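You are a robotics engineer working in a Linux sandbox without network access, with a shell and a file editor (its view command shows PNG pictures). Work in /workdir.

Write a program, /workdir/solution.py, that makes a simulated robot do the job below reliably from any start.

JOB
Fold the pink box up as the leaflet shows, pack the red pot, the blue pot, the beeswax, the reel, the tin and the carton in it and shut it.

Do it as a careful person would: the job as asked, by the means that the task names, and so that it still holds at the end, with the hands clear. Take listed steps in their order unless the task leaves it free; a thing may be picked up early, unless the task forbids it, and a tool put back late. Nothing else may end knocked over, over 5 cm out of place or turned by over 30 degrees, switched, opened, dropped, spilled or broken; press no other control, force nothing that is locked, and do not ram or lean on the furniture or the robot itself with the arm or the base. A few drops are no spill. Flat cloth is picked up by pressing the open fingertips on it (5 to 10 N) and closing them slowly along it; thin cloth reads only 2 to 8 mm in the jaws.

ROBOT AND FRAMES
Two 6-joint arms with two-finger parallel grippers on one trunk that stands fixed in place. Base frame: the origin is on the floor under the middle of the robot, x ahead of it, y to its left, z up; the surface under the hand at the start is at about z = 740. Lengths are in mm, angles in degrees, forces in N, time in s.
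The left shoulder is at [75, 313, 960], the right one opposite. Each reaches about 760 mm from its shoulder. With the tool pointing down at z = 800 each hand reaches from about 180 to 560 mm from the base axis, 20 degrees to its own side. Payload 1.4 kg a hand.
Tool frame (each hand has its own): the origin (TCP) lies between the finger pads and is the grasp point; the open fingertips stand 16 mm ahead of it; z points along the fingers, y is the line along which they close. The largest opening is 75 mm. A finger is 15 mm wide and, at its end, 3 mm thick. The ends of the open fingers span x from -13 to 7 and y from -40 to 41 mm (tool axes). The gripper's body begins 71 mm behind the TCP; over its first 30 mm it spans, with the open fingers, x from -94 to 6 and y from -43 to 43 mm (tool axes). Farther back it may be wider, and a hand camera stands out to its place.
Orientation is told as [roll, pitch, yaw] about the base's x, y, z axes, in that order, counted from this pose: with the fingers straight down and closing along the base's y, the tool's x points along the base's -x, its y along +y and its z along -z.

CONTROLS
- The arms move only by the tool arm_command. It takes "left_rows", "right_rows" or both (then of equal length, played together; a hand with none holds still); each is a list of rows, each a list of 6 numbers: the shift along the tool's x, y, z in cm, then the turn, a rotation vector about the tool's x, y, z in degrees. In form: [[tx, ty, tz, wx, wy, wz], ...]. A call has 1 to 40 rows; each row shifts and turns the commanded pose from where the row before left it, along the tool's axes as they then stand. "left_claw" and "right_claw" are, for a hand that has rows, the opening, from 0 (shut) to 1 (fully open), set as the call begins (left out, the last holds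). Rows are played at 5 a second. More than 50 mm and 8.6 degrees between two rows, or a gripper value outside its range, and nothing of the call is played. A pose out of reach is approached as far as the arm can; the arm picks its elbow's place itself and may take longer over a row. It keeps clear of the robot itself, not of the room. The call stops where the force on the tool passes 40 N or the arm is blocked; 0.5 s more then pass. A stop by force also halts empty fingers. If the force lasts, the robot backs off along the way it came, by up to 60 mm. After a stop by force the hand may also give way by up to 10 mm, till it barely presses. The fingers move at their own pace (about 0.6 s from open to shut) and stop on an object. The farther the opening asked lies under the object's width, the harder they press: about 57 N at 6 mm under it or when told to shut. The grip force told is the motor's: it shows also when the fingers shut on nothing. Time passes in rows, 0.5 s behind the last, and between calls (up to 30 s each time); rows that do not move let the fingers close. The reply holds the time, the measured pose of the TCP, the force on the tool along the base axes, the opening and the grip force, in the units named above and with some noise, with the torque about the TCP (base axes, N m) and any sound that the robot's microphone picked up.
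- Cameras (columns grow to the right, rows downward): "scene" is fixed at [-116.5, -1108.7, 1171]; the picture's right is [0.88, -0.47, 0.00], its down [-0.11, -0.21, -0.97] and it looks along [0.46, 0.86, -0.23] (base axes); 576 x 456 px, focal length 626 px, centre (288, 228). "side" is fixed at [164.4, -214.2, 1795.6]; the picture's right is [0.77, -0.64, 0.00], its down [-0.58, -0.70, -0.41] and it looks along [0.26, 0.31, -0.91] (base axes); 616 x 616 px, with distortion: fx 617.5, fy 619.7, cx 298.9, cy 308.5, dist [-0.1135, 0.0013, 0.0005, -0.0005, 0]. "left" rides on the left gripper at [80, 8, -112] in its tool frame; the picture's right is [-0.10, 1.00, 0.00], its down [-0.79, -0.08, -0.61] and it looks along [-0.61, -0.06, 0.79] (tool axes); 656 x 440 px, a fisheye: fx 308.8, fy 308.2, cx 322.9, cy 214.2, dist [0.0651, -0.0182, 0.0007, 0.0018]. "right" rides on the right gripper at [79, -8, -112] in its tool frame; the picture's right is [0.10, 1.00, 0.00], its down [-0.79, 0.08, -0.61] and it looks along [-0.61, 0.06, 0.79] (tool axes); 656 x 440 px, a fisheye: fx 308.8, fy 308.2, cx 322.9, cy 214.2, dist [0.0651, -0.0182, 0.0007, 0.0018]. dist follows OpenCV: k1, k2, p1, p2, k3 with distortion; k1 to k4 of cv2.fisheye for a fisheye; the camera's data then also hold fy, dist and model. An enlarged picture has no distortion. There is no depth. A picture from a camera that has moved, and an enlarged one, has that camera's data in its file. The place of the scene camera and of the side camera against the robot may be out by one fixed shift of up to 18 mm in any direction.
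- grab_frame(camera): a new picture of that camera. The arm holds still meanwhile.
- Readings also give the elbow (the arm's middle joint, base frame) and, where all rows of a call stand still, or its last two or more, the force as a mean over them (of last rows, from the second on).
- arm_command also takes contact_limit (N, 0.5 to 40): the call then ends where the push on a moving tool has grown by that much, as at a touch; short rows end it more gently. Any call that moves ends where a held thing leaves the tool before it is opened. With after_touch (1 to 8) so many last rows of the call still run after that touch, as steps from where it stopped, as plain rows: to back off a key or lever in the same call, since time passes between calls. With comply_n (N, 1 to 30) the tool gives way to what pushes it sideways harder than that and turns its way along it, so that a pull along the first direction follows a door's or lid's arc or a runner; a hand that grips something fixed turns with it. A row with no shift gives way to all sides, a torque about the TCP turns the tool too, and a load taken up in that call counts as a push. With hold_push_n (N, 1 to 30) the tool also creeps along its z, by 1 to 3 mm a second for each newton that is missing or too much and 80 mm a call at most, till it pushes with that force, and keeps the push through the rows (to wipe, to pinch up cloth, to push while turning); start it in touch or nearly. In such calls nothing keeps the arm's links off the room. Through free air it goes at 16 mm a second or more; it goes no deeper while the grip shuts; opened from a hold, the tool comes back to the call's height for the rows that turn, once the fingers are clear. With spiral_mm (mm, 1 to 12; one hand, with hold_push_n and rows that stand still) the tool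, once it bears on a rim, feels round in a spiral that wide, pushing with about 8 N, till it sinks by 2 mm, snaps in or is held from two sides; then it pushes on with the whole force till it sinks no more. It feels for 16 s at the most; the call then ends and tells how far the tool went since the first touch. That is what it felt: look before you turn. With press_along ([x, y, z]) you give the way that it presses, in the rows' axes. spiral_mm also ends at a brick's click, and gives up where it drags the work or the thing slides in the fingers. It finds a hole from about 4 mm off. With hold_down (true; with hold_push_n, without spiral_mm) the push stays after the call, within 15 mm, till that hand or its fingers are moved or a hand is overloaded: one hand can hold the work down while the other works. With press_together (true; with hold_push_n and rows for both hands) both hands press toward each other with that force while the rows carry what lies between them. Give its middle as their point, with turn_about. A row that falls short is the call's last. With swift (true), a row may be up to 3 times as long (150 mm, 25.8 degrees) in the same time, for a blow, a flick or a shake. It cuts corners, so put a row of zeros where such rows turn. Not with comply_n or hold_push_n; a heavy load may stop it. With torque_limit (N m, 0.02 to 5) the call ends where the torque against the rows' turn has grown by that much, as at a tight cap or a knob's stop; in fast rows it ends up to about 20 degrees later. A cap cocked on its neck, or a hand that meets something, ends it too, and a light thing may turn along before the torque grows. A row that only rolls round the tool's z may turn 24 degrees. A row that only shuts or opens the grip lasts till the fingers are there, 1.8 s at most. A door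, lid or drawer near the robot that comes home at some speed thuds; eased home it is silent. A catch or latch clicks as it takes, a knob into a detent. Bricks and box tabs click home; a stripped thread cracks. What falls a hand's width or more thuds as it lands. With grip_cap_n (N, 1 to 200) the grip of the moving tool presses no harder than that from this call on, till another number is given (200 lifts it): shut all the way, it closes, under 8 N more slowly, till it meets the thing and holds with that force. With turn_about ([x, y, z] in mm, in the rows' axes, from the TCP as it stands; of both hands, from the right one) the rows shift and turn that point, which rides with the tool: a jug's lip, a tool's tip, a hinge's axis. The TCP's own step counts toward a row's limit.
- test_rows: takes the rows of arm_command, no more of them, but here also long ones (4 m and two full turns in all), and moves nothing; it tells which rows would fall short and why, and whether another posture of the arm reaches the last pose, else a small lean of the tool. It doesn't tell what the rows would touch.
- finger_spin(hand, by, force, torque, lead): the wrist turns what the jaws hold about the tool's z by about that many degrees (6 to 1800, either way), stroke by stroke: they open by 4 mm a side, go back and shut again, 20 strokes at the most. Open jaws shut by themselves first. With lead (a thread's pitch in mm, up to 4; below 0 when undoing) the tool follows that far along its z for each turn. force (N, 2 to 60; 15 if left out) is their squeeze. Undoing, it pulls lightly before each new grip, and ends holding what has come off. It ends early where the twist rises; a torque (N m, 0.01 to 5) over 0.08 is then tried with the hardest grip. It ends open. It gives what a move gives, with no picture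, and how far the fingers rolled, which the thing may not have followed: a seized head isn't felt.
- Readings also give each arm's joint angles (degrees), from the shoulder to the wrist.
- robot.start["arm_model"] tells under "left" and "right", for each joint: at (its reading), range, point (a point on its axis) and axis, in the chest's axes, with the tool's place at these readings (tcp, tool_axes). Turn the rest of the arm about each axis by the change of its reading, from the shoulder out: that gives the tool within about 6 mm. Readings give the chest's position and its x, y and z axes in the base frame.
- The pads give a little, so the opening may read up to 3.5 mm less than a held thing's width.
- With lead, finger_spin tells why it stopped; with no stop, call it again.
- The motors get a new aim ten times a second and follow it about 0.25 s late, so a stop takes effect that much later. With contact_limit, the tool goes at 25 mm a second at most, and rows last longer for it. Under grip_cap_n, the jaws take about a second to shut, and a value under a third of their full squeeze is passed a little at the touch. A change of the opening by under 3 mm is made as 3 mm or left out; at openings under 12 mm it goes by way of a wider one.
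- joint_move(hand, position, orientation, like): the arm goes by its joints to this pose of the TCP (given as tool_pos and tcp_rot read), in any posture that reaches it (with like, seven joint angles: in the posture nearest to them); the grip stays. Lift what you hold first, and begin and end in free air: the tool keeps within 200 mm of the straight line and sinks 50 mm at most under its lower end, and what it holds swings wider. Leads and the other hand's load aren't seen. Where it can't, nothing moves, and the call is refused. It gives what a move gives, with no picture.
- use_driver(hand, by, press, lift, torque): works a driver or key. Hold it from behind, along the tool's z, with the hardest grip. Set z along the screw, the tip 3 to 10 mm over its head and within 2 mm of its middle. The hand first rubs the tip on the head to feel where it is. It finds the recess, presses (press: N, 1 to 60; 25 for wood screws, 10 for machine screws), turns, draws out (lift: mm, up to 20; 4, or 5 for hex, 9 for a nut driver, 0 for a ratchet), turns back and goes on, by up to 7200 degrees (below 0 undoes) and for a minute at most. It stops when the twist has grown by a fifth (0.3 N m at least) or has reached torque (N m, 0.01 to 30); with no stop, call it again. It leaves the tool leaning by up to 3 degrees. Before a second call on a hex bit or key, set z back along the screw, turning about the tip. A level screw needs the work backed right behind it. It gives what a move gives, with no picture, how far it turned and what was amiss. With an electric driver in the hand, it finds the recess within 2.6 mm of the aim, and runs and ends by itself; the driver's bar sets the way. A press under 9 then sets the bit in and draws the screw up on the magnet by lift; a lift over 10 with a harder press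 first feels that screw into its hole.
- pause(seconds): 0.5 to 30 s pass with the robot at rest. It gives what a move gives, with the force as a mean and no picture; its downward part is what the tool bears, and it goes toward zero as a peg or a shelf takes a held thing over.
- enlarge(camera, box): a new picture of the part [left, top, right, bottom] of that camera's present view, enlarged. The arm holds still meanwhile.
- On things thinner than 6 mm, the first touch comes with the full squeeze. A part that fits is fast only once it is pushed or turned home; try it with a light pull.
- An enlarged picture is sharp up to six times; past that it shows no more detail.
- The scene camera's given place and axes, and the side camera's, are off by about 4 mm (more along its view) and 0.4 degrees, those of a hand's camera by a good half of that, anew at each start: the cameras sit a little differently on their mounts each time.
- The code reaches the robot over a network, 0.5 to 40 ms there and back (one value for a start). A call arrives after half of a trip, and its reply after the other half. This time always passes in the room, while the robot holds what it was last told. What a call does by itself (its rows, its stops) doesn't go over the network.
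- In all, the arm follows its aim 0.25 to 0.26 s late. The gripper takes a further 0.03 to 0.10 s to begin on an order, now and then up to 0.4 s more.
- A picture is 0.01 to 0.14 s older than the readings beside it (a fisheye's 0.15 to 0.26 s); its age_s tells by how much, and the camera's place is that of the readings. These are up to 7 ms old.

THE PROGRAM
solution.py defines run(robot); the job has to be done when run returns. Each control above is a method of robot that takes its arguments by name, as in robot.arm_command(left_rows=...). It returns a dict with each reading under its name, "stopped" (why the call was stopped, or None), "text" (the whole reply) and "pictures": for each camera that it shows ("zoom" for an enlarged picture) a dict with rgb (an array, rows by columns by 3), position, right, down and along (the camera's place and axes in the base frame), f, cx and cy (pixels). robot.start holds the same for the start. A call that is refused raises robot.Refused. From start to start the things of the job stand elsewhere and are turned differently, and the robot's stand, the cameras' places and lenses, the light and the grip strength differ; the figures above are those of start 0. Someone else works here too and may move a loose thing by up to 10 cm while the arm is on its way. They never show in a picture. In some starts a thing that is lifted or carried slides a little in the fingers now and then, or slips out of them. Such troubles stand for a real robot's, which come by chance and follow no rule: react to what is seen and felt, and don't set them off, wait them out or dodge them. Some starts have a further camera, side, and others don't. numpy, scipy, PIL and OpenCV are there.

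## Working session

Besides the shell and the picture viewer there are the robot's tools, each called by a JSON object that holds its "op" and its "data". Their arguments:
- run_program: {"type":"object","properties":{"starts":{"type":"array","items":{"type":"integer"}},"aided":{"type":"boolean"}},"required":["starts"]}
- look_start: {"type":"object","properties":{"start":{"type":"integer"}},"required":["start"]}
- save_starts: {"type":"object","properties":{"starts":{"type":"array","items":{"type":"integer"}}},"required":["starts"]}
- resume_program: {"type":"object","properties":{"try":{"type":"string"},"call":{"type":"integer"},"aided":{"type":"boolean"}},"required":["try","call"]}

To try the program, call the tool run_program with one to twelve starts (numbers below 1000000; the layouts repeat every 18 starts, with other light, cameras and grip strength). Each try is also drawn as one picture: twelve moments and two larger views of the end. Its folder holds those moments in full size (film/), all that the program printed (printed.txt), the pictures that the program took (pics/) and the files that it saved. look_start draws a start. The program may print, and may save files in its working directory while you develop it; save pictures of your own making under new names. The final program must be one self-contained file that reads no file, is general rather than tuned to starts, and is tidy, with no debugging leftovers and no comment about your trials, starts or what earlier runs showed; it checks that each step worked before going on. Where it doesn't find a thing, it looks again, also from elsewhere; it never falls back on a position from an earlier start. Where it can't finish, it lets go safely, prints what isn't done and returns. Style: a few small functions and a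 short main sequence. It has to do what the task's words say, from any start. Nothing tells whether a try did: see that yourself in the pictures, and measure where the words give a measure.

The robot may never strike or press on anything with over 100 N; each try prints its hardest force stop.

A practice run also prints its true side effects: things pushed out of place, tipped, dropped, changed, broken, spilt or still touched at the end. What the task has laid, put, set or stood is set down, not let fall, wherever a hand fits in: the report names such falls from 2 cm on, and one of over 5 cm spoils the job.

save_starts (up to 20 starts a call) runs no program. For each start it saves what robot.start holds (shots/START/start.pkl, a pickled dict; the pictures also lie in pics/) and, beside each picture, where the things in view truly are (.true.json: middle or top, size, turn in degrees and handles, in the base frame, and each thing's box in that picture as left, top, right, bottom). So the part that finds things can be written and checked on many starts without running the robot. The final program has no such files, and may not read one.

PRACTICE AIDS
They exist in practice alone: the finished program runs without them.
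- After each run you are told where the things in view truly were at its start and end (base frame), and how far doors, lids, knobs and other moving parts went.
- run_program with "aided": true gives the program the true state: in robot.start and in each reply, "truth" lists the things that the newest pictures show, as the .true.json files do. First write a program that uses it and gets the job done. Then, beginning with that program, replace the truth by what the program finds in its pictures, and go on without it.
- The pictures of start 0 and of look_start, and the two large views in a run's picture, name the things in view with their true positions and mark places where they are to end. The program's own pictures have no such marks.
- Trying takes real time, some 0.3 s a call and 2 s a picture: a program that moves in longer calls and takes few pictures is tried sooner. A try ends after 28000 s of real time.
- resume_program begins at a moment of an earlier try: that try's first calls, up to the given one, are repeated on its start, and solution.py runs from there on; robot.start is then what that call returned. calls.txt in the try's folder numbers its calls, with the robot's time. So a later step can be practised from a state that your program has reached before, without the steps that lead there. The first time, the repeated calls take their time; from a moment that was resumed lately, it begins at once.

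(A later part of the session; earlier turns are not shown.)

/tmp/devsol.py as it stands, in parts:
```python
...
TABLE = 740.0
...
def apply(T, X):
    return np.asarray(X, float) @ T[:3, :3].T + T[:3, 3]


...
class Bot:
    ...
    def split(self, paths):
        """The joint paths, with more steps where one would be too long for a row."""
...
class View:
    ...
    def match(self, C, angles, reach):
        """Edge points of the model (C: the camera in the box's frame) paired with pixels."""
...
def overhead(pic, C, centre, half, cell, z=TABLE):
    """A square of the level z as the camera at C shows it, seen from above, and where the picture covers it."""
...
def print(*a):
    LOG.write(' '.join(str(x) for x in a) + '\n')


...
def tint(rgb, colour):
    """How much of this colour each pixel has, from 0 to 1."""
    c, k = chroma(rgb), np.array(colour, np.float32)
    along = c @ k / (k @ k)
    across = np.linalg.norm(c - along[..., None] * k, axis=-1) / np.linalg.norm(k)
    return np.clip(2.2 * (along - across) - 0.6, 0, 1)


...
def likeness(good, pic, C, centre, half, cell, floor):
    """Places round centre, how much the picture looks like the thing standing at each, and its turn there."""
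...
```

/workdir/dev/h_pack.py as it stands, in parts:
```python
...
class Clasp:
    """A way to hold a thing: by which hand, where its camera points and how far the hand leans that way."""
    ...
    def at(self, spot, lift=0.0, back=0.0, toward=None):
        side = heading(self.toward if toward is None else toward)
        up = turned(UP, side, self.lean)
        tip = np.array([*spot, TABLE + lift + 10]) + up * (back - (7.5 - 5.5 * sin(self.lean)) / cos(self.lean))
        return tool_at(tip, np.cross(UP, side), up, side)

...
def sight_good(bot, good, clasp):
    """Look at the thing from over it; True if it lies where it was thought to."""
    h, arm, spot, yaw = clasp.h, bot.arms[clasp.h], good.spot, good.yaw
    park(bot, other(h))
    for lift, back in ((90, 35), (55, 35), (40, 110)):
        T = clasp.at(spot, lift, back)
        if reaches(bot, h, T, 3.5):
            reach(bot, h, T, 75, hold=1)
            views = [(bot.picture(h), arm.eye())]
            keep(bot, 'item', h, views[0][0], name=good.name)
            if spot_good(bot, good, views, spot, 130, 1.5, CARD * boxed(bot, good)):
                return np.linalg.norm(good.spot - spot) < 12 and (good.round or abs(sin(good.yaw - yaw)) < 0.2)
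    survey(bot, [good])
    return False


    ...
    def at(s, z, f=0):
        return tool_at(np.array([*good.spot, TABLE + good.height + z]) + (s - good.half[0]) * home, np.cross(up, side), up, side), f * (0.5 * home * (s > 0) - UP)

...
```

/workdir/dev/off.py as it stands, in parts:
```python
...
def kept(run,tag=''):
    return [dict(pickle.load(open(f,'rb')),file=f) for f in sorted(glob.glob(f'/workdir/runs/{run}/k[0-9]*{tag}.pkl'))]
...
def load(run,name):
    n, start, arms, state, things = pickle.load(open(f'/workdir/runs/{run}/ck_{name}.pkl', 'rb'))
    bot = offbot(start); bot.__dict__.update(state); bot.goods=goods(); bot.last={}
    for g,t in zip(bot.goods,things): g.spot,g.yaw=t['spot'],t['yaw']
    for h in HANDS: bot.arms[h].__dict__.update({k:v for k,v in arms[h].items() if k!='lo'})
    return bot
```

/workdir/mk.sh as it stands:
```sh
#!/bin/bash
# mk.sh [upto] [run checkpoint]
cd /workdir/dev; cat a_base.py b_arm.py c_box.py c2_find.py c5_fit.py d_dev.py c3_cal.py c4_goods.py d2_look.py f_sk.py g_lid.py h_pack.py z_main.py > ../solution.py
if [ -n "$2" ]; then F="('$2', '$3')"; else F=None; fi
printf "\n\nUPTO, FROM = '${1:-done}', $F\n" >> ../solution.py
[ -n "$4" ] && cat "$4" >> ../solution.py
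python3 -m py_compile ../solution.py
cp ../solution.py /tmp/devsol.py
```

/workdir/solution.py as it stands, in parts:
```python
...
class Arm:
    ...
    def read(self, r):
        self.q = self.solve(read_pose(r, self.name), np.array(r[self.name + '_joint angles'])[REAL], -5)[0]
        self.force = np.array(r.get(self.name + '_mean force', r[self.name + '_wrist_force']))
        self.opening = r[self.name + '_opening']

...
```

View /workdir/pics/m1.png

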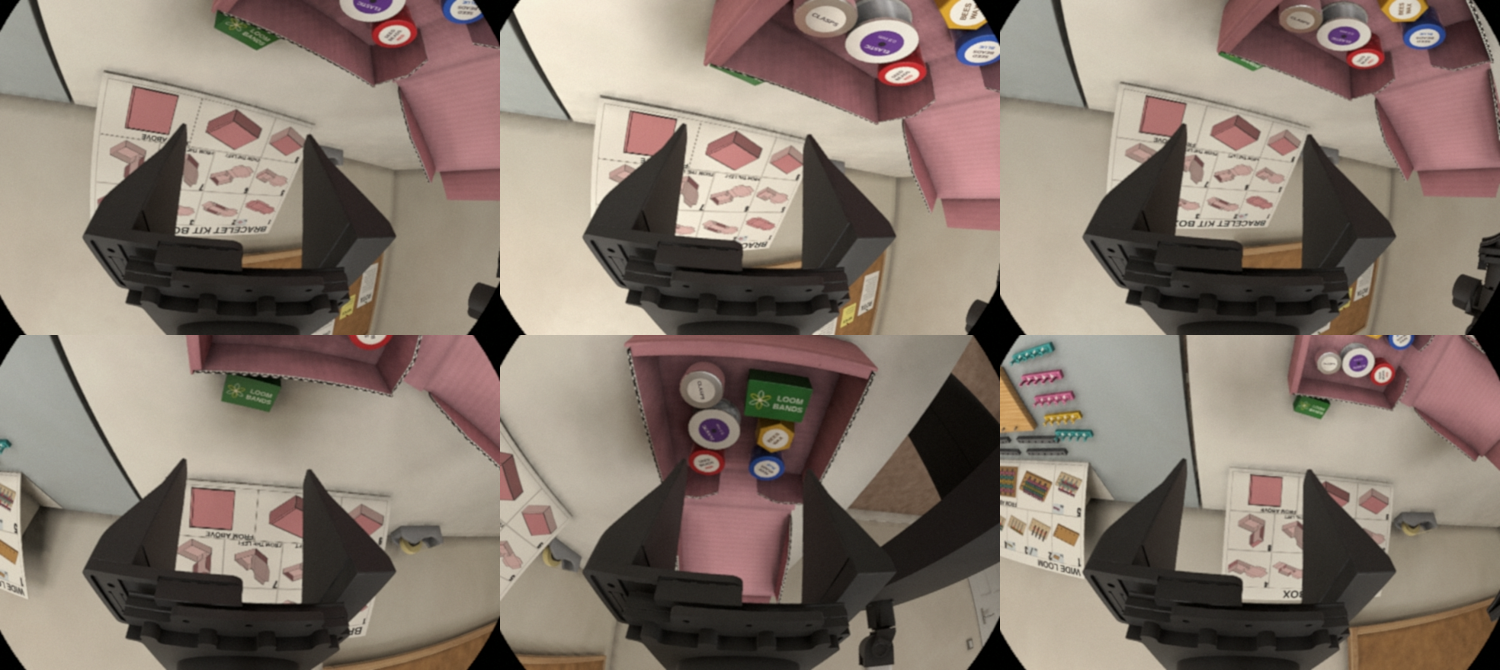

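```bash
cd /workdir && python3 - <<'E'
p='dev/h_pack.py'; s=open(p).read()
old='''    for lift, back in ((90, 35), (55, 35), (40, 110)):
        T = clasp.at(spot, lift, back)
'''
new='''    for lean, lift, back in ((clasp.lean, 90, 35), (6, 75, 35), (clasp.lean, 55, 35), (clasp.lean, 40, 110)):
        T = Clasp(good, h, clasp.toward, lean).at(spot, lift, back)
'''
assert old in s
open(p,'w').write(s.replace(old,new))
E
grep -n CHECKPOINT runs/114_start123/log.txt | head -20; grep -n CHECKPOINT runs/099_start105/log.txt; python3 - <<'E'
import pickle
E
./mk.sh done 099_start105 gathered /workdir/xp/tip.py; tail -5 solution.py
```

```text
36:CHECKPOINT found 47 t=58
37:CHECKPOINT cleared 47 t=58
46:CHECKPOINT laid 82 t=125
117:CHECKPOINT sides 210 t=371
130:CHECKPOINT fears 257 t=491
143:CHECKPOINT bears 303 t=606
160:CHECKPOINT raised 332 t=662
179:CHECKPOINT tray 366 t=736
202:CHECKPOINT gathered 450 t=927
212:CHECKPOINT open 475 t=987
294:CHECKPOINT flap 629 t=1253
301:CHECKPOINT edges 645 t=1288
354:CHECKPOINT packed 801 t=1544
379:CHECKPOINT done 860 t=1638
38:CHECKPOINT found 47 t=54
39:CHECKPOINT cleared 47 t=54
48:CHECKPOINT laid 82 t=118
106:CHECKPOINT sides 181 t=299
119:CHECKPOINT fears 228 t=416
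132:CHECKPOINT bears 274 t=528
149:CHECKPOINT raised 303 t=583
162:CHECKPOINT tray 328 t=643
190:CHECKPOINT gathered 426 t=878
        except (Failed, StopIteration) as e:
            print('FAILED', good.name, e)
            withdraw(bot)
    park(bot, bot.front)
    checkpoint(bot, 'tipped')
```

{"op": "resume_program", "data": {"try": "099_start105", "call": 426, "aided": true}}

```text
start 105: the program ran to its end; ended at 1125 s after 161 calls; force stops 0; side effects: none; picture: runs/117_start105/film.png
truly, at the start (base frame, mm): pink box middle [404.0, 57.0, 741.0], turned 10.0 degrees; red pot middle [595.0, -12.0, 751.0], turned 144.0 degrees; pink box inside top [404.0, 58.0, 743.0], turned 10.0 degrees; blue pot middle [632.0, 244.0, 751.0], turned -16.0 degrees; beeswax middle [653.0, -191.0, 749.0], turned 149.0 degrees; reel middle [719.0, 375.0, 750.0], turned -98.0 degrees; tin middle [609.0, -107.0, 749.0], turned 29.0 degrees; carton middle [610.0, 83.0, 750.0], turned 93.0 degrees; pink box left front ear middle [325.0, -67.0, 741.0], turned to -0.0 degrees (shut 90.0, open 0.0); pink box lid middle [367.0, 259.0, 741.0], turned to 0.0 degrees (shut 90.0, open 0.0); pink box left lid wing middle [278.0, 246.0, 741.0], turned to 0.0 degrees (shut 90.0, open 0.0); pink box back wall middle [385.0, 161.0, 741.0], turned to -0.0 degrees (shut 90.0, open 0.0); pink box left back ear middle [287.0, 142.0, 741.0], turned to 0.0 degrees (shut 90.0, open 0.0); pink box inner wall middle [433.0, -101.0, 741.0], turned to 0.0 degrees (shut 90.0, open 0.0); pink box wall top middle [428.0, -74.0, 741.0], turned to -0.0 degrees (shut 90.0, open 0.0); pink box front wall middle [423.0, -48.0, 741.0], turned to -0.0 degrees (shut 90.0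, open 0.0)
truly, at the end (base frame, mm): pink box middle [397.0, -34.0, 741.0], turned 0.0 degrees; red pot middle [338.0, -198.0, 759.0], turned 82.0 degrees; pink box inside top [397.0, -33.0, 743.0], turned 0.0 degrees; blue pot middle [312.0, -298.0, 758.0], turned -71.0 degrees; beeswax middle [423.0, -284.0, 756.0], turned 122.0 degrees; reel middle [430.0, -186.0, 750.0], turned 59.0 degrees; tin middle [428.0, -392.0, 757.0], turned 35.0 degrees; carton middle [344.0, -388.0, 757.0], turned 72.0 degrees; pink box lid flap middle [399.0, 268.0, 742.0], turned to 0.2 degrees (shut 90.0, open 0.0); teal peg bar middle [436.0, -528.0, 753.0], turned -87.0 degrees; pink box left lid wing middle [308.0, 175.0, 742.0], turned to 0.4 degrees (shut 90.0, open 0.0); pink peg bar middle [486.0, -532.0, 753.0], turned 88.0 degrees; pink box lid middle [398.0, 172.0, 742.0], turned to -0.2 degrees (shut 90.0, open 0.0); pink box wall top middle [397.0, -113.0, 790.0], turned to 90.4 degrees (shut 90.0, open 0.0); pink peg bar middle [536.0, -528.0, 753.0], turned -89.0 degrees; pink box front wall middle [397.0, -116.0, 766.0], turned to 89.4 degrees (shut 90.0, open 0.0)
truly, parts that move: pink box left front ear turns from 90 (shut) to 0 (open) degrees: -0 at the start, -0 to 89.6 on the way, 89.6 at the end; pink box lid turns from 90 (shut) to 0 (open) degrees: 0 at the start, -0.2 to 0 on the way, -0.2 at the end; pink box left lid wing turns from 90 (shut) to 0 (open) degrees: 0 at the start, 0 to 0.4 on the way, 0.4 at the end; pink box back wall turns from 90 (shut) to 0 (open) degrees: -0 at the start, -0 to 0.2 on the way, 0.2 at the end; pink box left back ear turns from 90 (shut) to 0 (open) degrees: 0 at the start, 0 to 91.7 on the way, 91.7 at the end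; pink box inner wall turns from 90 (shut) to 0 (open) degrees: 0 at the start, 0 to 88.8 on the way, 88.8 at the end; pink box wall top turns from 90 (shut) to 0 (open) degrees: -0 at the start, -0 to 90.4 on the way, 90.4 at the end; pink box front wall turns from 90 (shut) to 0 (open) degrees: -0 at the start, -0 to 89.4 on the way, 89.4 at the end
```

```bash
cd /workdir; cut -c1-170 runs/117_start105/log.txt; ls runs/117_start105/k*; cat km.py
```

```text
   carton 0.71 [ 388.93 -313.08] 30 was [ 385.43 -316.58] (array([ 388.1, -316.2,  750. ]), 27.0, 0)
carton 39 70 161.565051177078
LIES carton [ 330. -390.] 161.565051177078
   anchor right 5.6 0.7 False
   blue pot 0.85 [ 309.73 -188.8 ] 0 was [ 310.73 -186.3 ] (array([ 311. , -184.6,  751. ]), -72.0, 0)
blue pot 46 80 -157.6140559696112
   stop:  [('right hand out of reach, approached as far as the arm can', "row 8 (row 8: the arm would meet the robot's body; short by 9.0 mm and 5.0 degrees)")]
LIES blue pot [ 300. -290.] -157.6140559696112
   anchor right 3.5 1.7 True
   stop:  [('right hand out of reach, approached as far as the arm can', "row 9 (row 9: the arm would meet the robot's body; short by 3.0 mm and 4.0 degrees)")]
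   anchor right 2.4 1.7 False
   red pot 0.84 [ 378.4 -174.2] 0 was [ 385.4 -173.2] (array([ 385. , -173.1,  751. ]), 138.0, 0)
red pot 46 80 -189.67686317033704
LIES red pot [ 330. -200.] -189.67686317033704
   reel 0.79 [ 452.94 -176.76] 0 was [ 455.44 -172.76] (array([ 455. , -174.6,  750. ]), 175.0, 0)
reel 46 66 -162.5528115767178
LIES reel [ 410. -190.] -162.5528115767178
   beeswax 0.80 [ 580.5 -193. ] 0 was [ 584.5 -190.5] (array([ 583.9, -191.5,  749. ]), 144.0, 0)
beeswax 46 70 -143.36342295838327
LIES beeswax [ 410. -290.] -143.36342295838327
   tin 0.65 [ 595.5 -110. ] 0 was [ 595. -115.] (array([ 599.5, -111.6,  749. ]), 29.0, 0)
tin 46 66 145.96375653207352
LIES tin [ 420. -390.] 145.96375653207352
   anchor right 5.8 0.7 False
CHECKPOINT tipped 587 t=1125
runs/117_start105/k001_item.pkl
runs/117_start105/k002_lying.pkl
runs/117_start105/k003_lying.pkl
runs/117_start105/k004_lying.pkl
runs/117_start105/k005_lying.pkl
runs/117_start105/k006_lying.pkl
runs/117_start105/k007_item.pkl
runs/117_start105/k008_lying.pkl
runs/117_start105/k009_lying.pkl
runs/117_start105/k010_lying.pkl
runs/117_start105/k011_lying.pkl
runs/117_start105/k012_lying.pkl
runs/117_start105/k013_item.pkl
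runs/117_start105/k014_lying.pkl
runs/117_start105/k015_lying.pkl
runs/117_start105/k016_lying.pkl
runs/117_start105/k017_lying.pkl
runs/117_start105/k018_lying.pkl
runs/117_start105/k019_item.pkl
runs/117_start105/k020_lying.pkl
runs/117_start105/k021_lying.pkl
runs/117_start105/k022_lying.pkl
runs/117_start105/k023_lying.pkl
runs/117_start105/k024_lying.pkl
runs/117_start105/k025_item.pkl
runs/117_start105/k026_lying.pkl
runs/117_start105/k027_lying.pkl
runs/117_start105/k028_lying.pkl
runs/117_start105/k029_lying.pkl
runs/117_start105/k030_lying.pkl
runs/117_start105/k031_item.pkl
runs/117_start105/k032_lying.pkl
runs/117_start105/k033_lying.pkl
runs/117_start105/k034_lying.pkl
runs/117_start105/k035_lying.pkl
runs/117_start105/k036_lying.pkl
import sys,glob,pickle,numpy as np
from PIL import Image
fs=[]
for a in sys.argv[2:]:
    run,sel=a.split(':')
    for k in sel.split(','):
        R=sorted(glob.glob(f'/workdir/runs/{run}*'),key=len)[0]; fs+=sorted(glob.glob(f'{R}/k{int(k):03d}_*.pkl' if k.isdigit() else f'{R}/k*_{k}.pkl'))
w=int(sys.argv[1]); ims=[Image.fromarray(pickle.load(open(f,'rb'))['pic']['rgb']) for f in fs]; ims=[i.resize((w,int(i.height*w/i.width))) for i in ims]
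c=min(len(ims),1650//w); h=max(i.height for i in ims)
W=Image.new('RGB',(w*c,h*((len(ims)+c-1)//c)))
for k,i in enumerate(ims): W.paste(i,(w*(k%c),h*(k//c)))
W.save('/workdir/pics/m1.png'); print([f.split('/')[-1][:-4] for f in fs])
```

```bash
cd /workdir && python3 km.py 540 117_start105:2,8,14,26,28,32,33,34,35
```

```text
['k002_lying', 'k008_lying', 'k014_lying', 'k026_lying', 'k028_lying', 'k032_lying', 'k033_lying', 'k034_lying', 'k035_lying']
```

View /workdir/pics/m1.png

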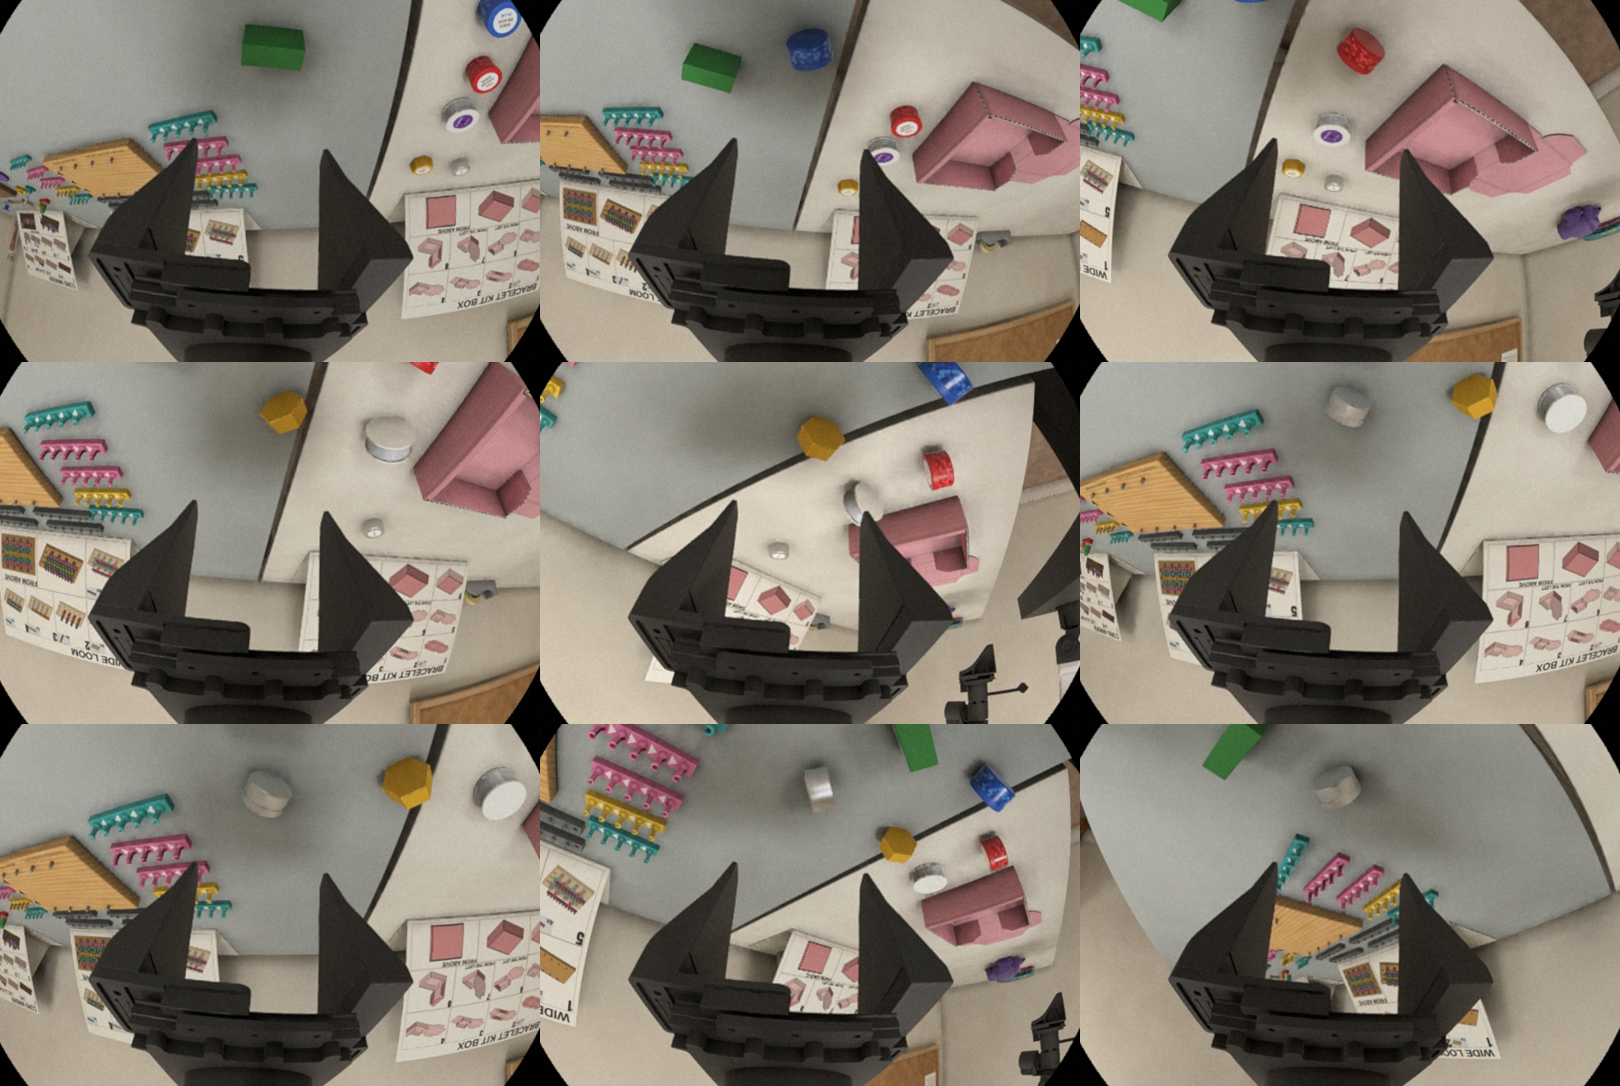

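```bash
cd /workdir && for f in runs/*/log.txt; do n=$(grep -c "^down False" $f); t=$(grep -c "^took" $f); [ $t -gt 0 ] && echo $f $t $n; done | awk '{t+=$2;n+=$3;r++; if($3>0){s++; print}} END{print r" runs",t" carries",n" failed",s" runs with"}'; grep -h -B3 -A2 "^down False" runs/09*/log.txt runs/11[0-4]*/log.txt runs/08[89]*/log.txt | cut -c1-150 | grep -v "^--" | head -120
```

```text
runs/070_start0/log.txt 5 1
runs/072_start0/log.txt 10 2
runs/079_start16/log.txt 5 1
runs/080_start1/log.txt 12 1
runs/080_start10/log.txt 12 1
runs/087_start13/log.txt 6 2
runs/087_start15/log.txt 9 2
runs/087_start3/log.txt 6 1
runs/087_start4/log.txt 20 1
runs/087_start5/log.txt 7 1
runs/087_start9/log.txt 5 1
runs/089_start21/log.txt 14 1
runs/089_start31/log.txt 4 1
runs/089_start32/log.txt 13 1
runs/089_start33/log.txt 16 4
runs/089_start35/log.txt 11 1
runs/090_start37/log.txt 16 8
runs/090_start47/log.txt 16 12
runs/090_start67/log.txt 14 2
runs/091_start55/log.txt 12 1
runs/091_start62/log.txt 12 1
runs/096_start90/log.txt 13 1
runs/096_start95/log.txt 13 1
runs/096_start97/log.txt 13 1
runs/097_start102/log.txt 7 1
runs/097_start104/log.txt 1 1
runs/099_start105/log.txt 6 1
runs/114_start115/log.txt 12 1
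runs/114_start116/log.txt 12 1
runs/114_start118/log.txt 12 1
runs/114_start120/log.txt 12 1
runs/114_start126/log.txt 14 1
102 runs 929 carries 57 failed 32 runs with
   reel 0.41 [ 287.63 -242.46] 0 was [ 288.63 -242.96] (array([ 289.8, -240.9,  750. ]), -65.0, 0)
   stop:  [('right hand out of reach, approached as far as the arm can', "row 1 (row 1: the arm would meet the robot's body; short by 4.0 mm and 0.0 d
took reel right -166 25 r (-71,-225,49) d(0,0,0) e(0,0,0) F(-0,1,-3) o66 | [374, -30, 741, -8] 
down False r (-71,-225,49) d(0,0,0) e(0,0,0) F(-0,1,-3) o66 | [374, -30, 741, -8] 
   reel 0.40 [ 288.13 -241.96] 0 was [ 287.63 -242.46] (array([ 289.8, -240.9,  750. ]), -65.0, 0)
   look 83 t=1175 wrong=0.027 (375,-33,-9) (374,-30,741,-8,0) back=37.3/36 lid=2.2/19
   reel 0.39 [ 288.63 -242.96] 0 was [ 288.13 -241.96] (array([ 289.8, -240.9,  750. ]), -65.0, 0)
   stop:  [('right hand out of reach, approached as far as the arm can', "row 1 (row 1: the arm would meet the robot's body; short by 5.0 mm and 0.0 d
took reel right -166 25 r (-68,-229,48) d(0,0,0) e(0,0,0) F(-0,0,-1) o66 | [374, -30, 741, -8] 
down False r (-68,-229,48) d(0,0,0) e(0,0,0) F(-0,0,-1) o66 | [374, -30, 741, -8] 
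   reel 0.43 [ 287.63 -240.96] 0 was [ 288.63 -242.96] (array([ 289.8, -240.9,  750. ]), -65.0, 0)
   look 86 t=1192 wrong=0.027 (375,-32,-9) (374,-30,741,-8,0) back=38.4/36 lid=0.7/19
   reel 0.43 [ 288.13 -243.46] 0 was [ 287.63 -240.96] (array([ 289.8, -240.9,  750. ]), -65.0, 0)
   stop:  [('right hand out of reach, approached as far as the arm can', "row 1 (row 1: the arm would meet the robot's body; short by 4.0 mm and 0.0 d
took reel right -165 25 r (-73,-229,47) d(0,0,0) e(0,0,0) F(1,-0,-2) o66 | [374, -30, 741, -8] 
down False r (-73,-229,47) d(0,0,0) e(0,0,0) F(1,-0,-2) o66 | [374, -30, 741, -8] 
   reel 0.41 [ 287.13 -241.46] 0 was [ 288.13 -243.46] (array([ 289.8, -240.9,  750. ]), -65.0, 0)
   look 89 t=1208 wrong=0.028 (375,-32,-9) (374,-30,741,-8,0) back=36.2/36 lid=2.5/19
   reel 0.42 [ 289.13 -243.96] 0 was [ 287.13 -241.46] (array([ 289.8, -240.9,  750. ]), -65.0, 0)
   stop:  [('right hand out of reach, approached as far as the arm can', "row 1 (row 1: the arm would meet the robot's body; short by 5.0 mm and 0.0 d
took reel right -166 25 r (-70,-230,48) d(0,0,0) e(0,0,0) F(1,-0,-2) o66 | [374, -30, 741, -8] 
down False r (-70,-230,48) d(0,0,0) e(0,0,0) F(1,-0,-2) o66 | [374, -30, 741, -8] 
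   reel 0.42 [ 288.13 -241.96] 0 was [ 289.13 -243.96] (array([ 289.8, -240.9,  750. ]), -65.0, 0)
   look 92 t=1224 wrong=0.031 (375,-32,-9) (374,-30,741,-8,0) back=35.6/36 lid=3.5/19
   reel 0.39 [ 288.63 -242.96] 0 was [ 288.13 -241.96] (array([ 289.8, -240.9,  750. ]), -65.0, 0)
   stop:  [('right hand out of reach, approached as far as the arm can', "row 1 (row 1: the arm would meet the robot's body; short by 5.0 mm and 0.0 d
took reel right -166 25 r (-71,-228,48) d(0,0,0) e(0,0,0) F(0,-0,-2) o66 | [374, -30, 741, -8] 
down False r (-71,-228,48) d(0,0,0) e(0,0,0) F(0,-0,-2) o66 | [374, -30, 741, -8] 
   reel 0.45 [ 287.63 -242.46] 0 was [ 288.63 -242.96] (array([ 289.8, -240.9,  750. ]), -65.0, 0)
   look 95 t=1240 wrong=0.028 (375,-33,-9) (374,-30,741,-8,0) back=35.3/36 lid=5.0/19
   reel 0.40 [ 288.13 -243.46] 0 was [ 287.63 -242.46] (array([ 289.8, -240.9,  750. ]), -65.0, 0)
   stop:  [('right hand out of reach, approached as far as the arm can', "row 1 (row 1: the arm would meet the robot's body; short by 4.0 mm and 0.0 d
took reel right -166 25 r (-71,-228,48) d(0,0,0) e(0,0,0) F(1,0,-2) o66 | [374, -30, 741, -8] 
down False r (-71,-228,48) d(0,0,0) e(0,0,0) F(1,0,-2) o66 | [374, -30, 741, -8] 
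   reel 0.41 [ 287.13 -241.46] 0 was [ 288.13 -243.46] (array([ 289.8, -240.9,  750. ]), -65.0, 0)
   look 98 t=1257 wrong=0.029 (375,-33,-9) (374,-30,741,-8,0) back=32.7/36 lid=6.7/19
   reel 0.40 [ 289.13 -243.96] 0 was [ 287.13 -241.46] (array([ 289.8, -240.9,  750. ]), -65.0, 0)
   stop:  [('right hand out of reach, approached as far as the arm can', "row 1 (row 1: the arm would meet the robot's body; short by 5.0 mm and 0.0 d
took reel right -166 25 r (-71,-227,48) d(0,0,0) e(0,0,0) F(-0,-0,-2) o66 | [374, -30, 741, -8] 
down False r (-71,-227,48) d(0,0,0) e(0,0,0) F(-0,-0,-2) o66 | [374, -30, 741, -8] 
   reel 0.44 [ 288.13 -241.96] 0 was [ 289.13 -243.96] (array([ 289.8, -240.9,  750. ]), -65.0, 0)
   look 101 t=1273 wrong=0.027 (375,-32,-9) (374,-30,741,-8,0) back=34.5/36 lid=4.4/19
   reel 0.39 [ 288.63 -242.96] 0 was [ 288.13 -241.96] (array([ 289.8, -240.9,  750. ]), -65.0, 0)
   stop:  [('right hand out of reach, approached as far as the arm can', "row 1 (row 1: the arm would meet the robot's body; short by 5.0 mm and 0.0 d
took reel right -166 25 r (-69,-228,47) d(0,0,0) e(0,0,0) F(-0,-1,-2) o66 | [374, -30, 741, -8] 
down False r (-69,-228,47) d(0,0,0) e(0,0,0) F(-0,-1,-2) o66 | [374, -30, 741, -8] 
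   reel 0.41 [ 289.13 -242.46] 0 was [ 288.63 -242.96] (array([ 289.8, -240.9,  750. ]), -65.0, 0)
   look 104 t=1289 wrong=0.028 (375,-32,-9) (374,-30,741,-8,0) back=33.4/36 lid=5.8/19
   tin 1.07 [ 294.5 -297.5] 0 was [ 292.5 -295. ] (array([ 291.8, -296.5,  749. ]), 46.0, 0)
   stop:  [('right hand out of reach, approached as far as the arm can', "row 1 (row 1: the arm would meet the robot's body; short by 4.0 mm and 0.0 d
took tin right -179 25 r (52,-334,48) d(0,0,0) e(0,0,0) F(-0,0,-2) o55 | [307, 42, 741, -12] 
down False r (52,-334,48) d(0,0,0) e(0,0,0) F(-0,0,-2) o55 | [307, 42, 741, -12] 
   tin 1.07 [ 293.5 -297. ] 0 was [ 294.5 -297.5] (array([ 291.8, -296.5,  749. ]), 46.0, 0)
   tin 1.05 [ 294.  -296.5] 0 was [ 293.5 -297. ] (array([ 291.8, -296.5,  749. ]), 46.0, 0)
   stop:  [('right hand out of reach, approached as far as the arm can', "row 2 (row 2: the arm would meet the robot's body; short by 10.0 mm and 0.0 
took tin right -179 25 r (51,-334,47) d(0,0,0) e(0,0,0) F(-1,-1,-2) o55 | [307, 42, 741, -12] 
down False r (51,-334,47) d(0,0,0) e(0,0,0) F(-1,-1,-2) o55 | [307, 42, 741, -12] 
   tin 1.06 [ 293. -296.] 0 was [ 294.  -296.5] (array([ 291.8, -296.5,  749. ]), 46.0, 0)
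   tin 1.08 [ 293.5 -295.5] 0 was [ 293. -296.] (array([ 291.8, -296.5,  749. ]), 46.0, 0)
   stop:  [('right hand out of reach, approached as far as the arm can', "row 1 (row 1: the arm would meet the robot's body; short by 4.0 mm and 0.0 d
took tin right -179 25 r (49,-332,48) d(0,0,0) e(0,0,0) F(-1,1,-1) o55 | [307, 42, 741, -12] 
down False r (49,-332,48) d(0,0,0) e(0,0,0) F(-1,1,-1) o55 | [307, 42, 741, -12] 
   tin 1.08 [ 294.  -296.5] 0 was [ 293.5 -295.5] (array([ 291.8, -296.5,  749. ]), 46.0, 0)
   tin 1.05 [ 294.5 -297.5] 0 was [ 294.  -296.5] (array([ 291.8, -296.5,  749. ]), 46.0, 0)
   stop:  [('right hand out of reach, approached as far as the arm can', "row 1 (row 1: the arm would meet the robot's body; short by 4.0 mm and 0.0 d
took tin right -179 25 r (50,-334,47) d(0,0,0) e(0,0,0) F(1,0,-2) o55 | [307, 42, 741, -12] 
down False r (50,-334,47) d(0,0,0) e(0,0,0) F(1,0,-2) o55 | [307, 42, 741, -12] 
   tin 1.05 [ 293.5 -295.5] 0 was [ 294.5 -297.5] (array([ 291.8, -296.5,  749. ]), 46.0, 0)
   tin 1.04 [ 294.  -296.5] 0 was [ 293.5 -295.5] (array([ 291.8, -296.5,  749. ]), 46.0, 0)
   stop:  [('right hand out of reach, approached as far as the arm can', "row 1 (row 1: the arm would meet the robot's body; short by 4.0 mm and 0.0 d
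took tin right -179 25 r (50,-334,47) d(0,0,0) e(0,0,0) F(-1,-0,-3) o55 | [307, 42, 741, -12] 
down False r (50,-334,47) d(0,0,0) e(0,0,0) F(-1,-0,-3) o55 | [307, 42, 741, -12] 
   tin 1.05 [ 294.5 -296. ] 0 was [ 294.  -296.5] (array([ 291.8, -296.5,  749. ]), 46.0, 0)
   tin 1.06 [ 293.5 -297. ] 0 was [ 294.5 -296. ] (array([ 291.8, -296.5,  749. ]), 46.0, 0)
   stop:  [('right hand out of reach, approached as far as the arm can', "row 2 (row 2: the arm would meet the robot's body; short by 10.0 mm and 0.0 
took tin right -179 25 r (50,-335,48) d(0,0,0) e(0,0,0) F(1,-0,-1) o55 | [307, 42, 741, -12] 
down False r (50,-335,48) d(0,0,0) e(0,0,0) F(1,-0,-1) o55 | [307, 42, 741, -12] 
   tin 1.07 [ 294.  -296.5] 0 was [ 293.5 -297. ] (array([ 291.8, -296.5,  749. ]), 46.0, 0)
   tin 1.05 [ 294.5 -297.5] 0 was [ 294.  -296.5] (array([ 291.8, -296.5,  749. ]), 46.0, 0)
   stop:  [('right hand out of reach, approached as far as the arm can', "row 1 (row 1: the arm would meet the robot's body; short by 5.0 mm and 0.0 d
took tin right -179 25 r (50,-336,47) d(0,0,0) e(0,0,0) F(1,1,-1) o55 | [307, 42, 741, -12] 
down False r (50,-336,47) d(0,0,0) e(0,0,0) F(1,1,-1) o55 | [307, 42, 741, -12] 
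   tin 1.03 [ 293.5 -297. ] 0 was [ 294.5 -297.5] (array([ 291.8, -296.5,  749. ]), 46.0, 0)
   tin 1.05 [ 294.  -296.5] 0 was [ 293.5 -297. ] (array([ 291.8, -296.5,  749. ]), 46.0, 0)
   stop:  [('right hand out of reach, approached as far as the arm can', "row 1 (row 1: the arm would meet the robot's body; short by 5.0 mm and 0.0 d
took tin right -179 25 r (50,-333,48) d(0,0,0) e(0,0,0) F(-1,-0,-1) o55 | [307, 42, 741, -12] 
down False r (50,-333,48) d(0,0,0) e(0,0,0) F(-1,-0,-1) o55 | [307, 42, 741, -12] 
   tin 1.04 [ 293. -296.] 0 was [ 294.  -296.5] (array([ 291.8, -296.5,  749. ]), 46.0, 0)
   tin 1.02 [ 293.5 -295.5] 0 was [ 293. -296.] (array([ 291.8, -296.5,  749. ]), 46.0, 0)
   stop:  [('right hand out of reach, approached as far as the arm can', "row 1 (row 1: the arm would meet the robot's body; short by 4.0 mm and 0.0 d
took tin right -179 25 r (50,-333,47) d(0,0,0) e(0,0,0) F(1,1,-1) o55 | [307, 42, 741, -12] 
down False r (50,-333,47) d(0,0,0) e(0,0,0) F(1,1,-1) o55 | [307, 42, 741, -12] 
   tin 1.07 [ 294.  -296.5] 0 was [ 293.5 -295.5] (array([ 291.8, -296.5,  749. ]), 46.0, 0)
   tin 1.06 [ 293. -296.] 0 was [ 294.  -296.5] (array([ 291.8, -296.5,  749. ]), 46.0, 0)
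   stop:  [('right hand out of reach, approached as far as the arm can', "row 1 (row 1: the arm would meet the robot's body; short by 4.0 mm and 0.0 d
took tin right -179 25 r (48,-332,47) d(0,0,0) e(0,0,0) F(-0,0,-2) o55 | [307, 42, 741, -12] 
down False r (48,-332,47) d(0,0,0) e(0,0,0) F(-0,0,-2) o55 | [307, 42, 741, -12] 
   tin 1.06 [ 293.5 -297. ] 0 was [ 293. -296.] (array([ 291.8, -296.5,  749. ]), 46.0, 0)
   tin 1.05 [ 294. -298.] 0 was [ 293.5 -297. ] (array([ 291.8, -296.5,  749. ]), 46.0, 0)
   stop:  [('right hand out of reach, approached as far as the arm can', "row 1 (row 1: the arm would meet the robot's body; short by 5.0 mm and 0.0 d
took tin right -179 25 r (52,-335,48) d(0,0,0) e(0,0,0) F(0,-0,-2) o55 | [307, 42, 741, -12] 
down False r (52,-335,48) d(0,0,0) e(0,0,0) F(0,-0,-2) o55 | [307, 42, 741, -12] 
   tin 1.07 [ 294.5 -296. ] 0 was [ 294. -298.] (array([ 291.8, -296.5,  749. ]), 46.0, 0)
   tin 1.07 [ 293.5 -295.5] 0 was [ 294.5 -296. ] (array([ 291.8, -296.5,  749. ]), 46.0, 0)
   stop:  [('right hand out of reach, approached as far as the arm can', "row 1 (row 1: the arm would meet the robot's body; short by 5.0 mm and 0.0 d
took tin right -179 25 r (50,-331,48) d(0,0,0) e(0,0,0) F(-1,1,-2) o55 | [307, 42, 741, -12] 
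down False r (50,-331,48) d(0,0,0) e(0,0,0) F(-1,1,-2) o55 | [307, 42, 741, -12] 
   tin 1.07 [ 294.  -296.5] 0 was [ 293.5 -295.5] (array([ 291.8, -296.5,  749. ]), 46.0, 0)
FAILED the table is not clear for folding
   look 63 t=868 wrong=0.025 (395,-31,3) (385,-35,742,3,0) 
   carton 0.66 [ 701.  -113.5] 84 was [ 697.5 -112.5] (array([ 699.2, -113.5,  750. ]), -94.0, 0)
took carton right 174 46 r (306,-94,8) d(0,2,1) e(1,-0,2) F(2,0,-1) o0 | [385, -35, 742, 3] 
down False r (306,-94,8) d(0,2,1) e(1,-0,2) F(2,0,-1) o0 | [385, -35, 742, 3] 
   carton 0.67 [ 757.  -105.5] 84 was [ 701.  -113.5] (array([ 754.2, -109.8,  750. ]), -94.0, 0)
   look 66 t=893 wrong=0.023 (395,-31,3) (385,-35,742,3,0) 
   beeswax 0.85 [ 652.5 -243. ] 0 was [ 655.  -243.5] (array([ 651.5, -243.2,  749. ]), -15.0, 0)
took beeswax right -175 32 r (251,-224,7) d(2,2,1) e(-0,-3,-1) F(1,0,-1) o35 | [385, -32, 741, 3] lid=4.9
   stop: stopped in row 5 (right hand): the held thing left the tool; the comma []
down False r (250,-225,82) d(0,0,0) e(0,0,0) F(-2,1,0) o15 | [385, -32, 741, 3] 
   beeswax 0.86 [ 649.78 -243.75] 0 was [ 653.78 -241.25] (array([ 648.4, -246.2,  749. ]), -14.0, 0)
```

```bash
cd /workdir && python3 - <<'E'
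import re,glob
for f in sorted(glob.glob('runs/*/log.txt')):
    if int(f[5:8])<91: continue
    L=open(f).read().splitlines()
    for i,l in enumerate(L):
        if l.startswith('down False'):
            j=max(k for k in range(i) if L[k].startswith('took'))
            nxt=next((x for x in L[i+1:i+4] if ' was ' in x),'')
            print(f[5:-8], L[j][5:].split(' d(')[0], re.search(r' o[\d.]+',L[j])[0], '->', l.split(' d(')[0][11:], '|', nxt.split(' was')[0].strip(), nxt[-40:])
E
```

```text
091_start55 blue pot right -154 39 r (257,39,6)  o0 -> r (257,39,6) | blue pot 0.87 [669.5 -76. ] 0  (array([667.1, -73. , 751. ]), 99.0, 0)
091_start62 beeswax right -168 25 r (166,-393,5)  o0 -> r (166,-393,5) | beeswax 0.86 [ 514.5 -136.5] 0 rray([ 515.3, -135.9,  749. ]), 92.0, 0)
096_start90 blue pot left -173 25 l (115,395,4)  o0 -> l (115,395,4) | blue pot 0.83 [527.  257.5] 0  (array([528. , 256.4, 751. ]), 16.0, 0)
096_start95 red pot left 168 25 l (208,233,5)  o0 -> l (208,233,5) | red pot 0.95 [585.5 254.5] 0 (array([587.1, 253.6, 751. ]), -40.0, 0)
096_start97 blue pot right -223 25 r (-64,-252,4)  o58 -> r (-64,-252,4) | blue pot 0.83 [ 336.05 -289.58] 0 ray([ 333. , -291.3,  751. ]), 124.0, 0)
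097_start102 tin right -155 25 r (221,134,5)  o0 -> r (221,134,5) | tin 0.69 [ 513.5 -117.5] 0 ray([ 502.1, -118.4,  749. ]), -40.0, 0)
097_start104 red pot right -134 25 r (205,146,8)  o36 -> r (199,143,79) | red pot 0.28 [421.42 105.14] 0 (array([414.7, 101.4, 759. ]), 53.0, 86)
099_start105 beeswax right -170 32 r (260,-160,5)  o0 -> r (260,-160,5) | beeswax 0.39 [ 584.5 -190.5] 0 ray([ 583.9, -191.5,  749. ]), 144.0, 0)
114_start115 red pot left 153 25 l (178,74,6)  o0.0 -> l (178,74,6) | red pot 0.86 [513.36 -39.87] 0 (array([511.7, -38.2, 751. ]), 104.0, 0)
114_start116 blue pot right -153 25 r (167,-252,6)  o0.0 -> r (167,-252,6) | blue pot 0.95 [502.5  -8. ] 0 array([500.7,  -7.4, 751. ]), -172.0, 0)
114_start118 blue pot right -162 25 r (54,-130,4)  o0.8 -> r (54,-130,4) | blue pot 0.34 [ 416.02 -257.71] 0 ray([ 415. , -257.8,  751. ]), -22.0, 0)
114_start120 red pot left 165 25 l (89,353,3)  o0.0 -> l (89,353,3) | red pot 0.74 [571.5 116. ] 0 (array([572.8, 115.3, 751. ]), 122.0, 0)
114_start126 carton right 246 39 r (221,-25,7)  o0.0 -> r (221,-25,7) | carton 0.69 [643.  -2.] 66  (array([640.7,  -2. , 750. ]), 65.0, 0)
```

```bash
cd /workdir && ./mk.sh && cat > /tmp/a3.py <<'E'
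exec(open('/workdir/dev/off.py').read())
bot=load('117_start105','tipped'); K=kept('117_start105')
true={'red pot':(338,-198),'blue pot':(312,-298),'beeswax':(423,-284),'reel':(430,-186),'tin':(428,-392),'carton':(344,-388)}
seen=set()
for k in K:
    if k['tag']!='lying': continue
    seen.add(k['name'])
    out=[]
    for g in bot.goods:
        if g.name not in seen: continue
        t=apply(bot.delta,[*true[g.name],750])[:2]
        X,s,y=likeness(g,k['pic'],k['C'],t,40,1.5,TABLE); i=np.unravel_index(s.argmax(),s.shape)
        o=f"{g.name[:4]} {s[i]:.2f}/{np.linalg.norm(X[i][:2]-t):.0f}"
        if g.colour:
            X,rgb=overhead(k['pic'],k['C'],t,70,1.5,TABLE+g.half[1]); b=cv2.GaussianBlur(tint(rgb,g.colour),(0,0),8); i=np.unravel_index(b.argmax(),b.shape)
            o+=f" b{b[i]:.2f}/{np.linalg.norm(X[i][:2]-t):.0f}"
        out.append(o)
    print(k['file'][-14:-10],k['name'][:4],' | '.join(out))
E
python3 /tmp/a3.py; sed -n '36,60p' runs/097_start104/log.txt | cut -c1-150
```

```text
k002 cart cart 0.66/2 b0.89/3
k003 cart cart 0.73/4 b0.92/3
k004 cart cart 0.40/1 b0.83/2
k005 cart cart 0.43/4 b0.84/4
k006 cart cart 0.70/2 b0.90/1
k008 blue blue 0.40/2 b0.71/3 | cart 0.76/5 b0.93/2
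k009 blue blue 0.42/4 b0.70/1 | cart 0.67/6 b0.95/2
k010 blue blue 0.38/3 b0.71/4 | cart 0.27/5 b0.74/14
k011 blue blue 0.18/12 b0.56/5 | cart 0.56/7 b0.94/4
k012 blue blue 0.40/1 b0.70/1 | cart 0.77/4 b0.93/1
k014 red  red  0.32/1 b0.67/4 | blue 0.09/6 b0.04/19 | cart 0.12/6 b0.50/17
k015 red  red  0.38/1 b0.72/4 | blue 0.24/22 b0.51/10 | cart 0.51/7 b0.88/8
k016 red  red  0.25/8 b0.56/3 | blue 0.00/57 b0.00/99 | cart -0.20/57 b0.00/99
k017 red  red  0.46/4 b0.75/4 | blue 0.28/4 b0.53/5 | cart 0.49/8 b0.94/5
k018 red  red  0.38/3 b0.70/3 | blue 0.22/20 b0.56/8 | cart 0.50/6 b0.84/8
k020 reel red  0.00/47 b0.00/98 | blue 0.00/57 b0.00/99 | reel 0.00/57 b0.00/99 | cart -0.20/57 b0.00/99
k021 reel red  0.20/28 b0.19/15 | blue 0.00/57 b0.00/99 | reel 0.00/57 b0.00/99 | cart -0.20/57 b0.00/99
k022 reel red  0.28/4 b0.54/3 | blue 0.00/57 b0.00/99 | reel 0.00/57 b0.00/99 | cart -0.20/57 b0.00/99
k023 reel red  0.03/18 b0.01/21 | blue 0.27/7 b0.61/3 | reel 0.00/57 b0.00/99 | cart 0.43/5 b0.87/6
k024 reel red  0.23/26 b0.25/13 | blue 0.00/57 b0.00/99 | reel 0.00/57 b0.00/99 | cart -0.20/57 b0.00/99
k026 bees red  0.18/7 b0.14/17 | blue 0.00/57 b0.00/99 | bees 0.55/2 b0.76/2 | reel 0.00/57 b0.00/99 | cart -0.20/57 b0.00/99
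k027 bees red  0.26/6 b0.48/5 | blue 0.00/57 b0.00/99 | bees 0.53/3 b0.79/2 | reel 0.00/57 b0.00/99 | cart -0.12/32 b0.12/23
k028 bees red  0.26/6 b0.56/5 | blue 0.26/7 b0.50/2 | bees 0.50/4 b0.78/4 | reel 0.00/57 b0.00/99 | cart -0.20/57 b0.00/99
k029 bees red  0.00/57 b0.00/99 | blue 0.11/5 b0.07/18 | bees 0.21/3 b0.63/4 | reel 0.00/57 b0.00/99 | cart 0.33/3 b0.81/4
k030 bees red  0.22/10 b0.54/5 | blue 0.00/57 b0.00/99 | bees 0.53/2 b0.77/3 | reel 0.00/57 b0.00/99 | cart -0.11/34 b0.14/23
k032 tin red  0.00/45 b0.01/98 | blue 0.00/57 b0.00/99 | bees 0.53/3 b0.78/1 | reel 0.00/43 b0.00/72 | tin 0.73/10 | cart -0.20/57 b0.00/99
k033 tin red  0.00/57 b0.00/99 | blue 0.00/57 b0.00/99 | bees 0.47/5 b0.80/3 | reel 0.00/13 b0.00/70 | tin 0.65/11 | cart -0.20/57 b0.00/99
k034 tin red  0.27/10 b0.56/9 | blue 0.27/4 b0.59/4 | bees 0.46/6 b0.83/4 | reel 0.00/57 b0.00/99 | tin 0.71/3 | cart 0.21/22 b0.60/16
k035 tin red  0.00/57 b0.00/99 | blue 0.00/57 b0.00/99 | bees 0.00/57 b0.00/99 | reel 0.00/57 b0.00/99 | tin 0.52/2 | cart 0.31/8 b0.65/9
k036 tin red  0.00/48 b0.04/93 | blue 0.00/57 b0.00/99 | bees 0.53/3 b0.79/3 | reel 0.00/27 b0.00/99 | tin 0.72/9 | cart -0.20/57 b0.00/99
   carton 0.57 [ 500.  -267.5] 54 was None (array([ 501.6, -268.1,  750. ]), 54.0, 0)
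   carton 0.46 [ 502.5 -260. ] 54 was None (array([ 501.6, -268.1,  750. ]), 54.0, 0)
   carton 0.63 [ 502.5 -267.5] 54 was None (array([ 501.6, -268.1,  750. ]), 54.0, 0)
   tin 0.89 [562.5  45. ] 0 was None (array([563.3,  38.6, 749. ]), 65.0, 0)
   tin 0.96 [562.5  37.5] 0 was None (array([563.3,  38.6, 749. ]), 65.0, 0)
   tin 0.65 [780.  322.5] 0 was None (array([563.3,  38.6, 749. ]), 65.0, 0)
   tin 0.51 [765. -20.] 0 was None (array([563.3,  38.6, 749. ]), 65.0, 0)
   tin 0.82 [562.5  45. ] 0 was None (array([563.3,  38.6, 749. ]), 65.0, 0)
   tin 1.00 [560.   37.5] 0 was None (array([563.3,  38.6, 749. ]), 65.0, 0)
   tin 0.88 [560.   42.5] 0 was None (array([563.3,  38.6, 749. ]), 65.0, 0)
   tin 0.96 [565.  40.] 0 was None (array([563.3,  38.6, 749. ]), 65.0, 0)
CHECKPOINT found 47 t=55
   red pot 0.92 [440.5 100.5] 0 was [440. 100.] (array([439.6,  95.3, 751. ]), 14.0, 0)
took red pot right -134 25 r (205,146,8) d(4,4,3) e(5,-7,4) F(3,1,-1) o36 | [288, -92, 741, 17] 
   stop: stopped in row 5 (right hand): the held thing left the tool; the comma []
down False r (199,143,79) d(0,0,0) e(0,0,0) F(4,2,-0) o12 | [288, -92, 741, 17] 
   red pot 0.28 [421.42 105.14] 0 was [438.92 100.14] (array([414.7, 101.4, 759. ]), 53.0, 86)
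   red pot 0.28 [410.92 111.14] 0 was [438.92 100.14] (array([414.7, 101.4, 759. ]), 53.0, 86)
   red pot 0.27 [410.92 108.14] 0 was [438.92 100.14] (array([414.7, 101.4, 759. ]), 53.0, 86)
   eased right 2 [ 340. -110. 1006.]
   eased left 2 [ 340.  110. 1006.]
FAILED the red pot is not to be seen
```

```bash
cd /workdir && python3 - <<'E'
import re,glob,numpy as np
rows=[]
for f in sorted(glob.glob('runs/*/log.txt')):
    if int(f[5:8])<89: continue
    for l in open(f):
        m=re.match(r'   (red pot|blue pot|beeswax|reel|tin|carton) (-?[\d.]+) \[ *([-\d.]+) +([-\d.]+) *\] (\d+) was (\[.*?\]|None) (?:\(array\(\[ *([-\d. ]+), *([-\d. ]+),)?',l)
        if m and m[6]!='None':
            s=float(m[2]); 
            if s<(0.6 if m[1]=='tin' else 0.38) and s>0.02:
                e=np.hypot(float(m[3])-float(m[7]),float(m[4])-float(m[8])) if m[7] else -1
                rows.append((m[1],s,round(e),f[5:-8]))
import collections
for n in ('red pot','blue pot','beeswax','reel','carton','tin'):
    print(n,[r[1:3] for r in sorted(rows) if r[0]==n])
E
```

```text
red pot [(0.27, 8), (0.28, 8), (0.28, 10)]
blue pot [(0.19, 2), (0.31, 1), (0.34, 1), (0.37, 1)]
beeswax []
reel [(0.1, 1)]
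carton [(0.1, 5), (0.11, 4)]
tin []
```

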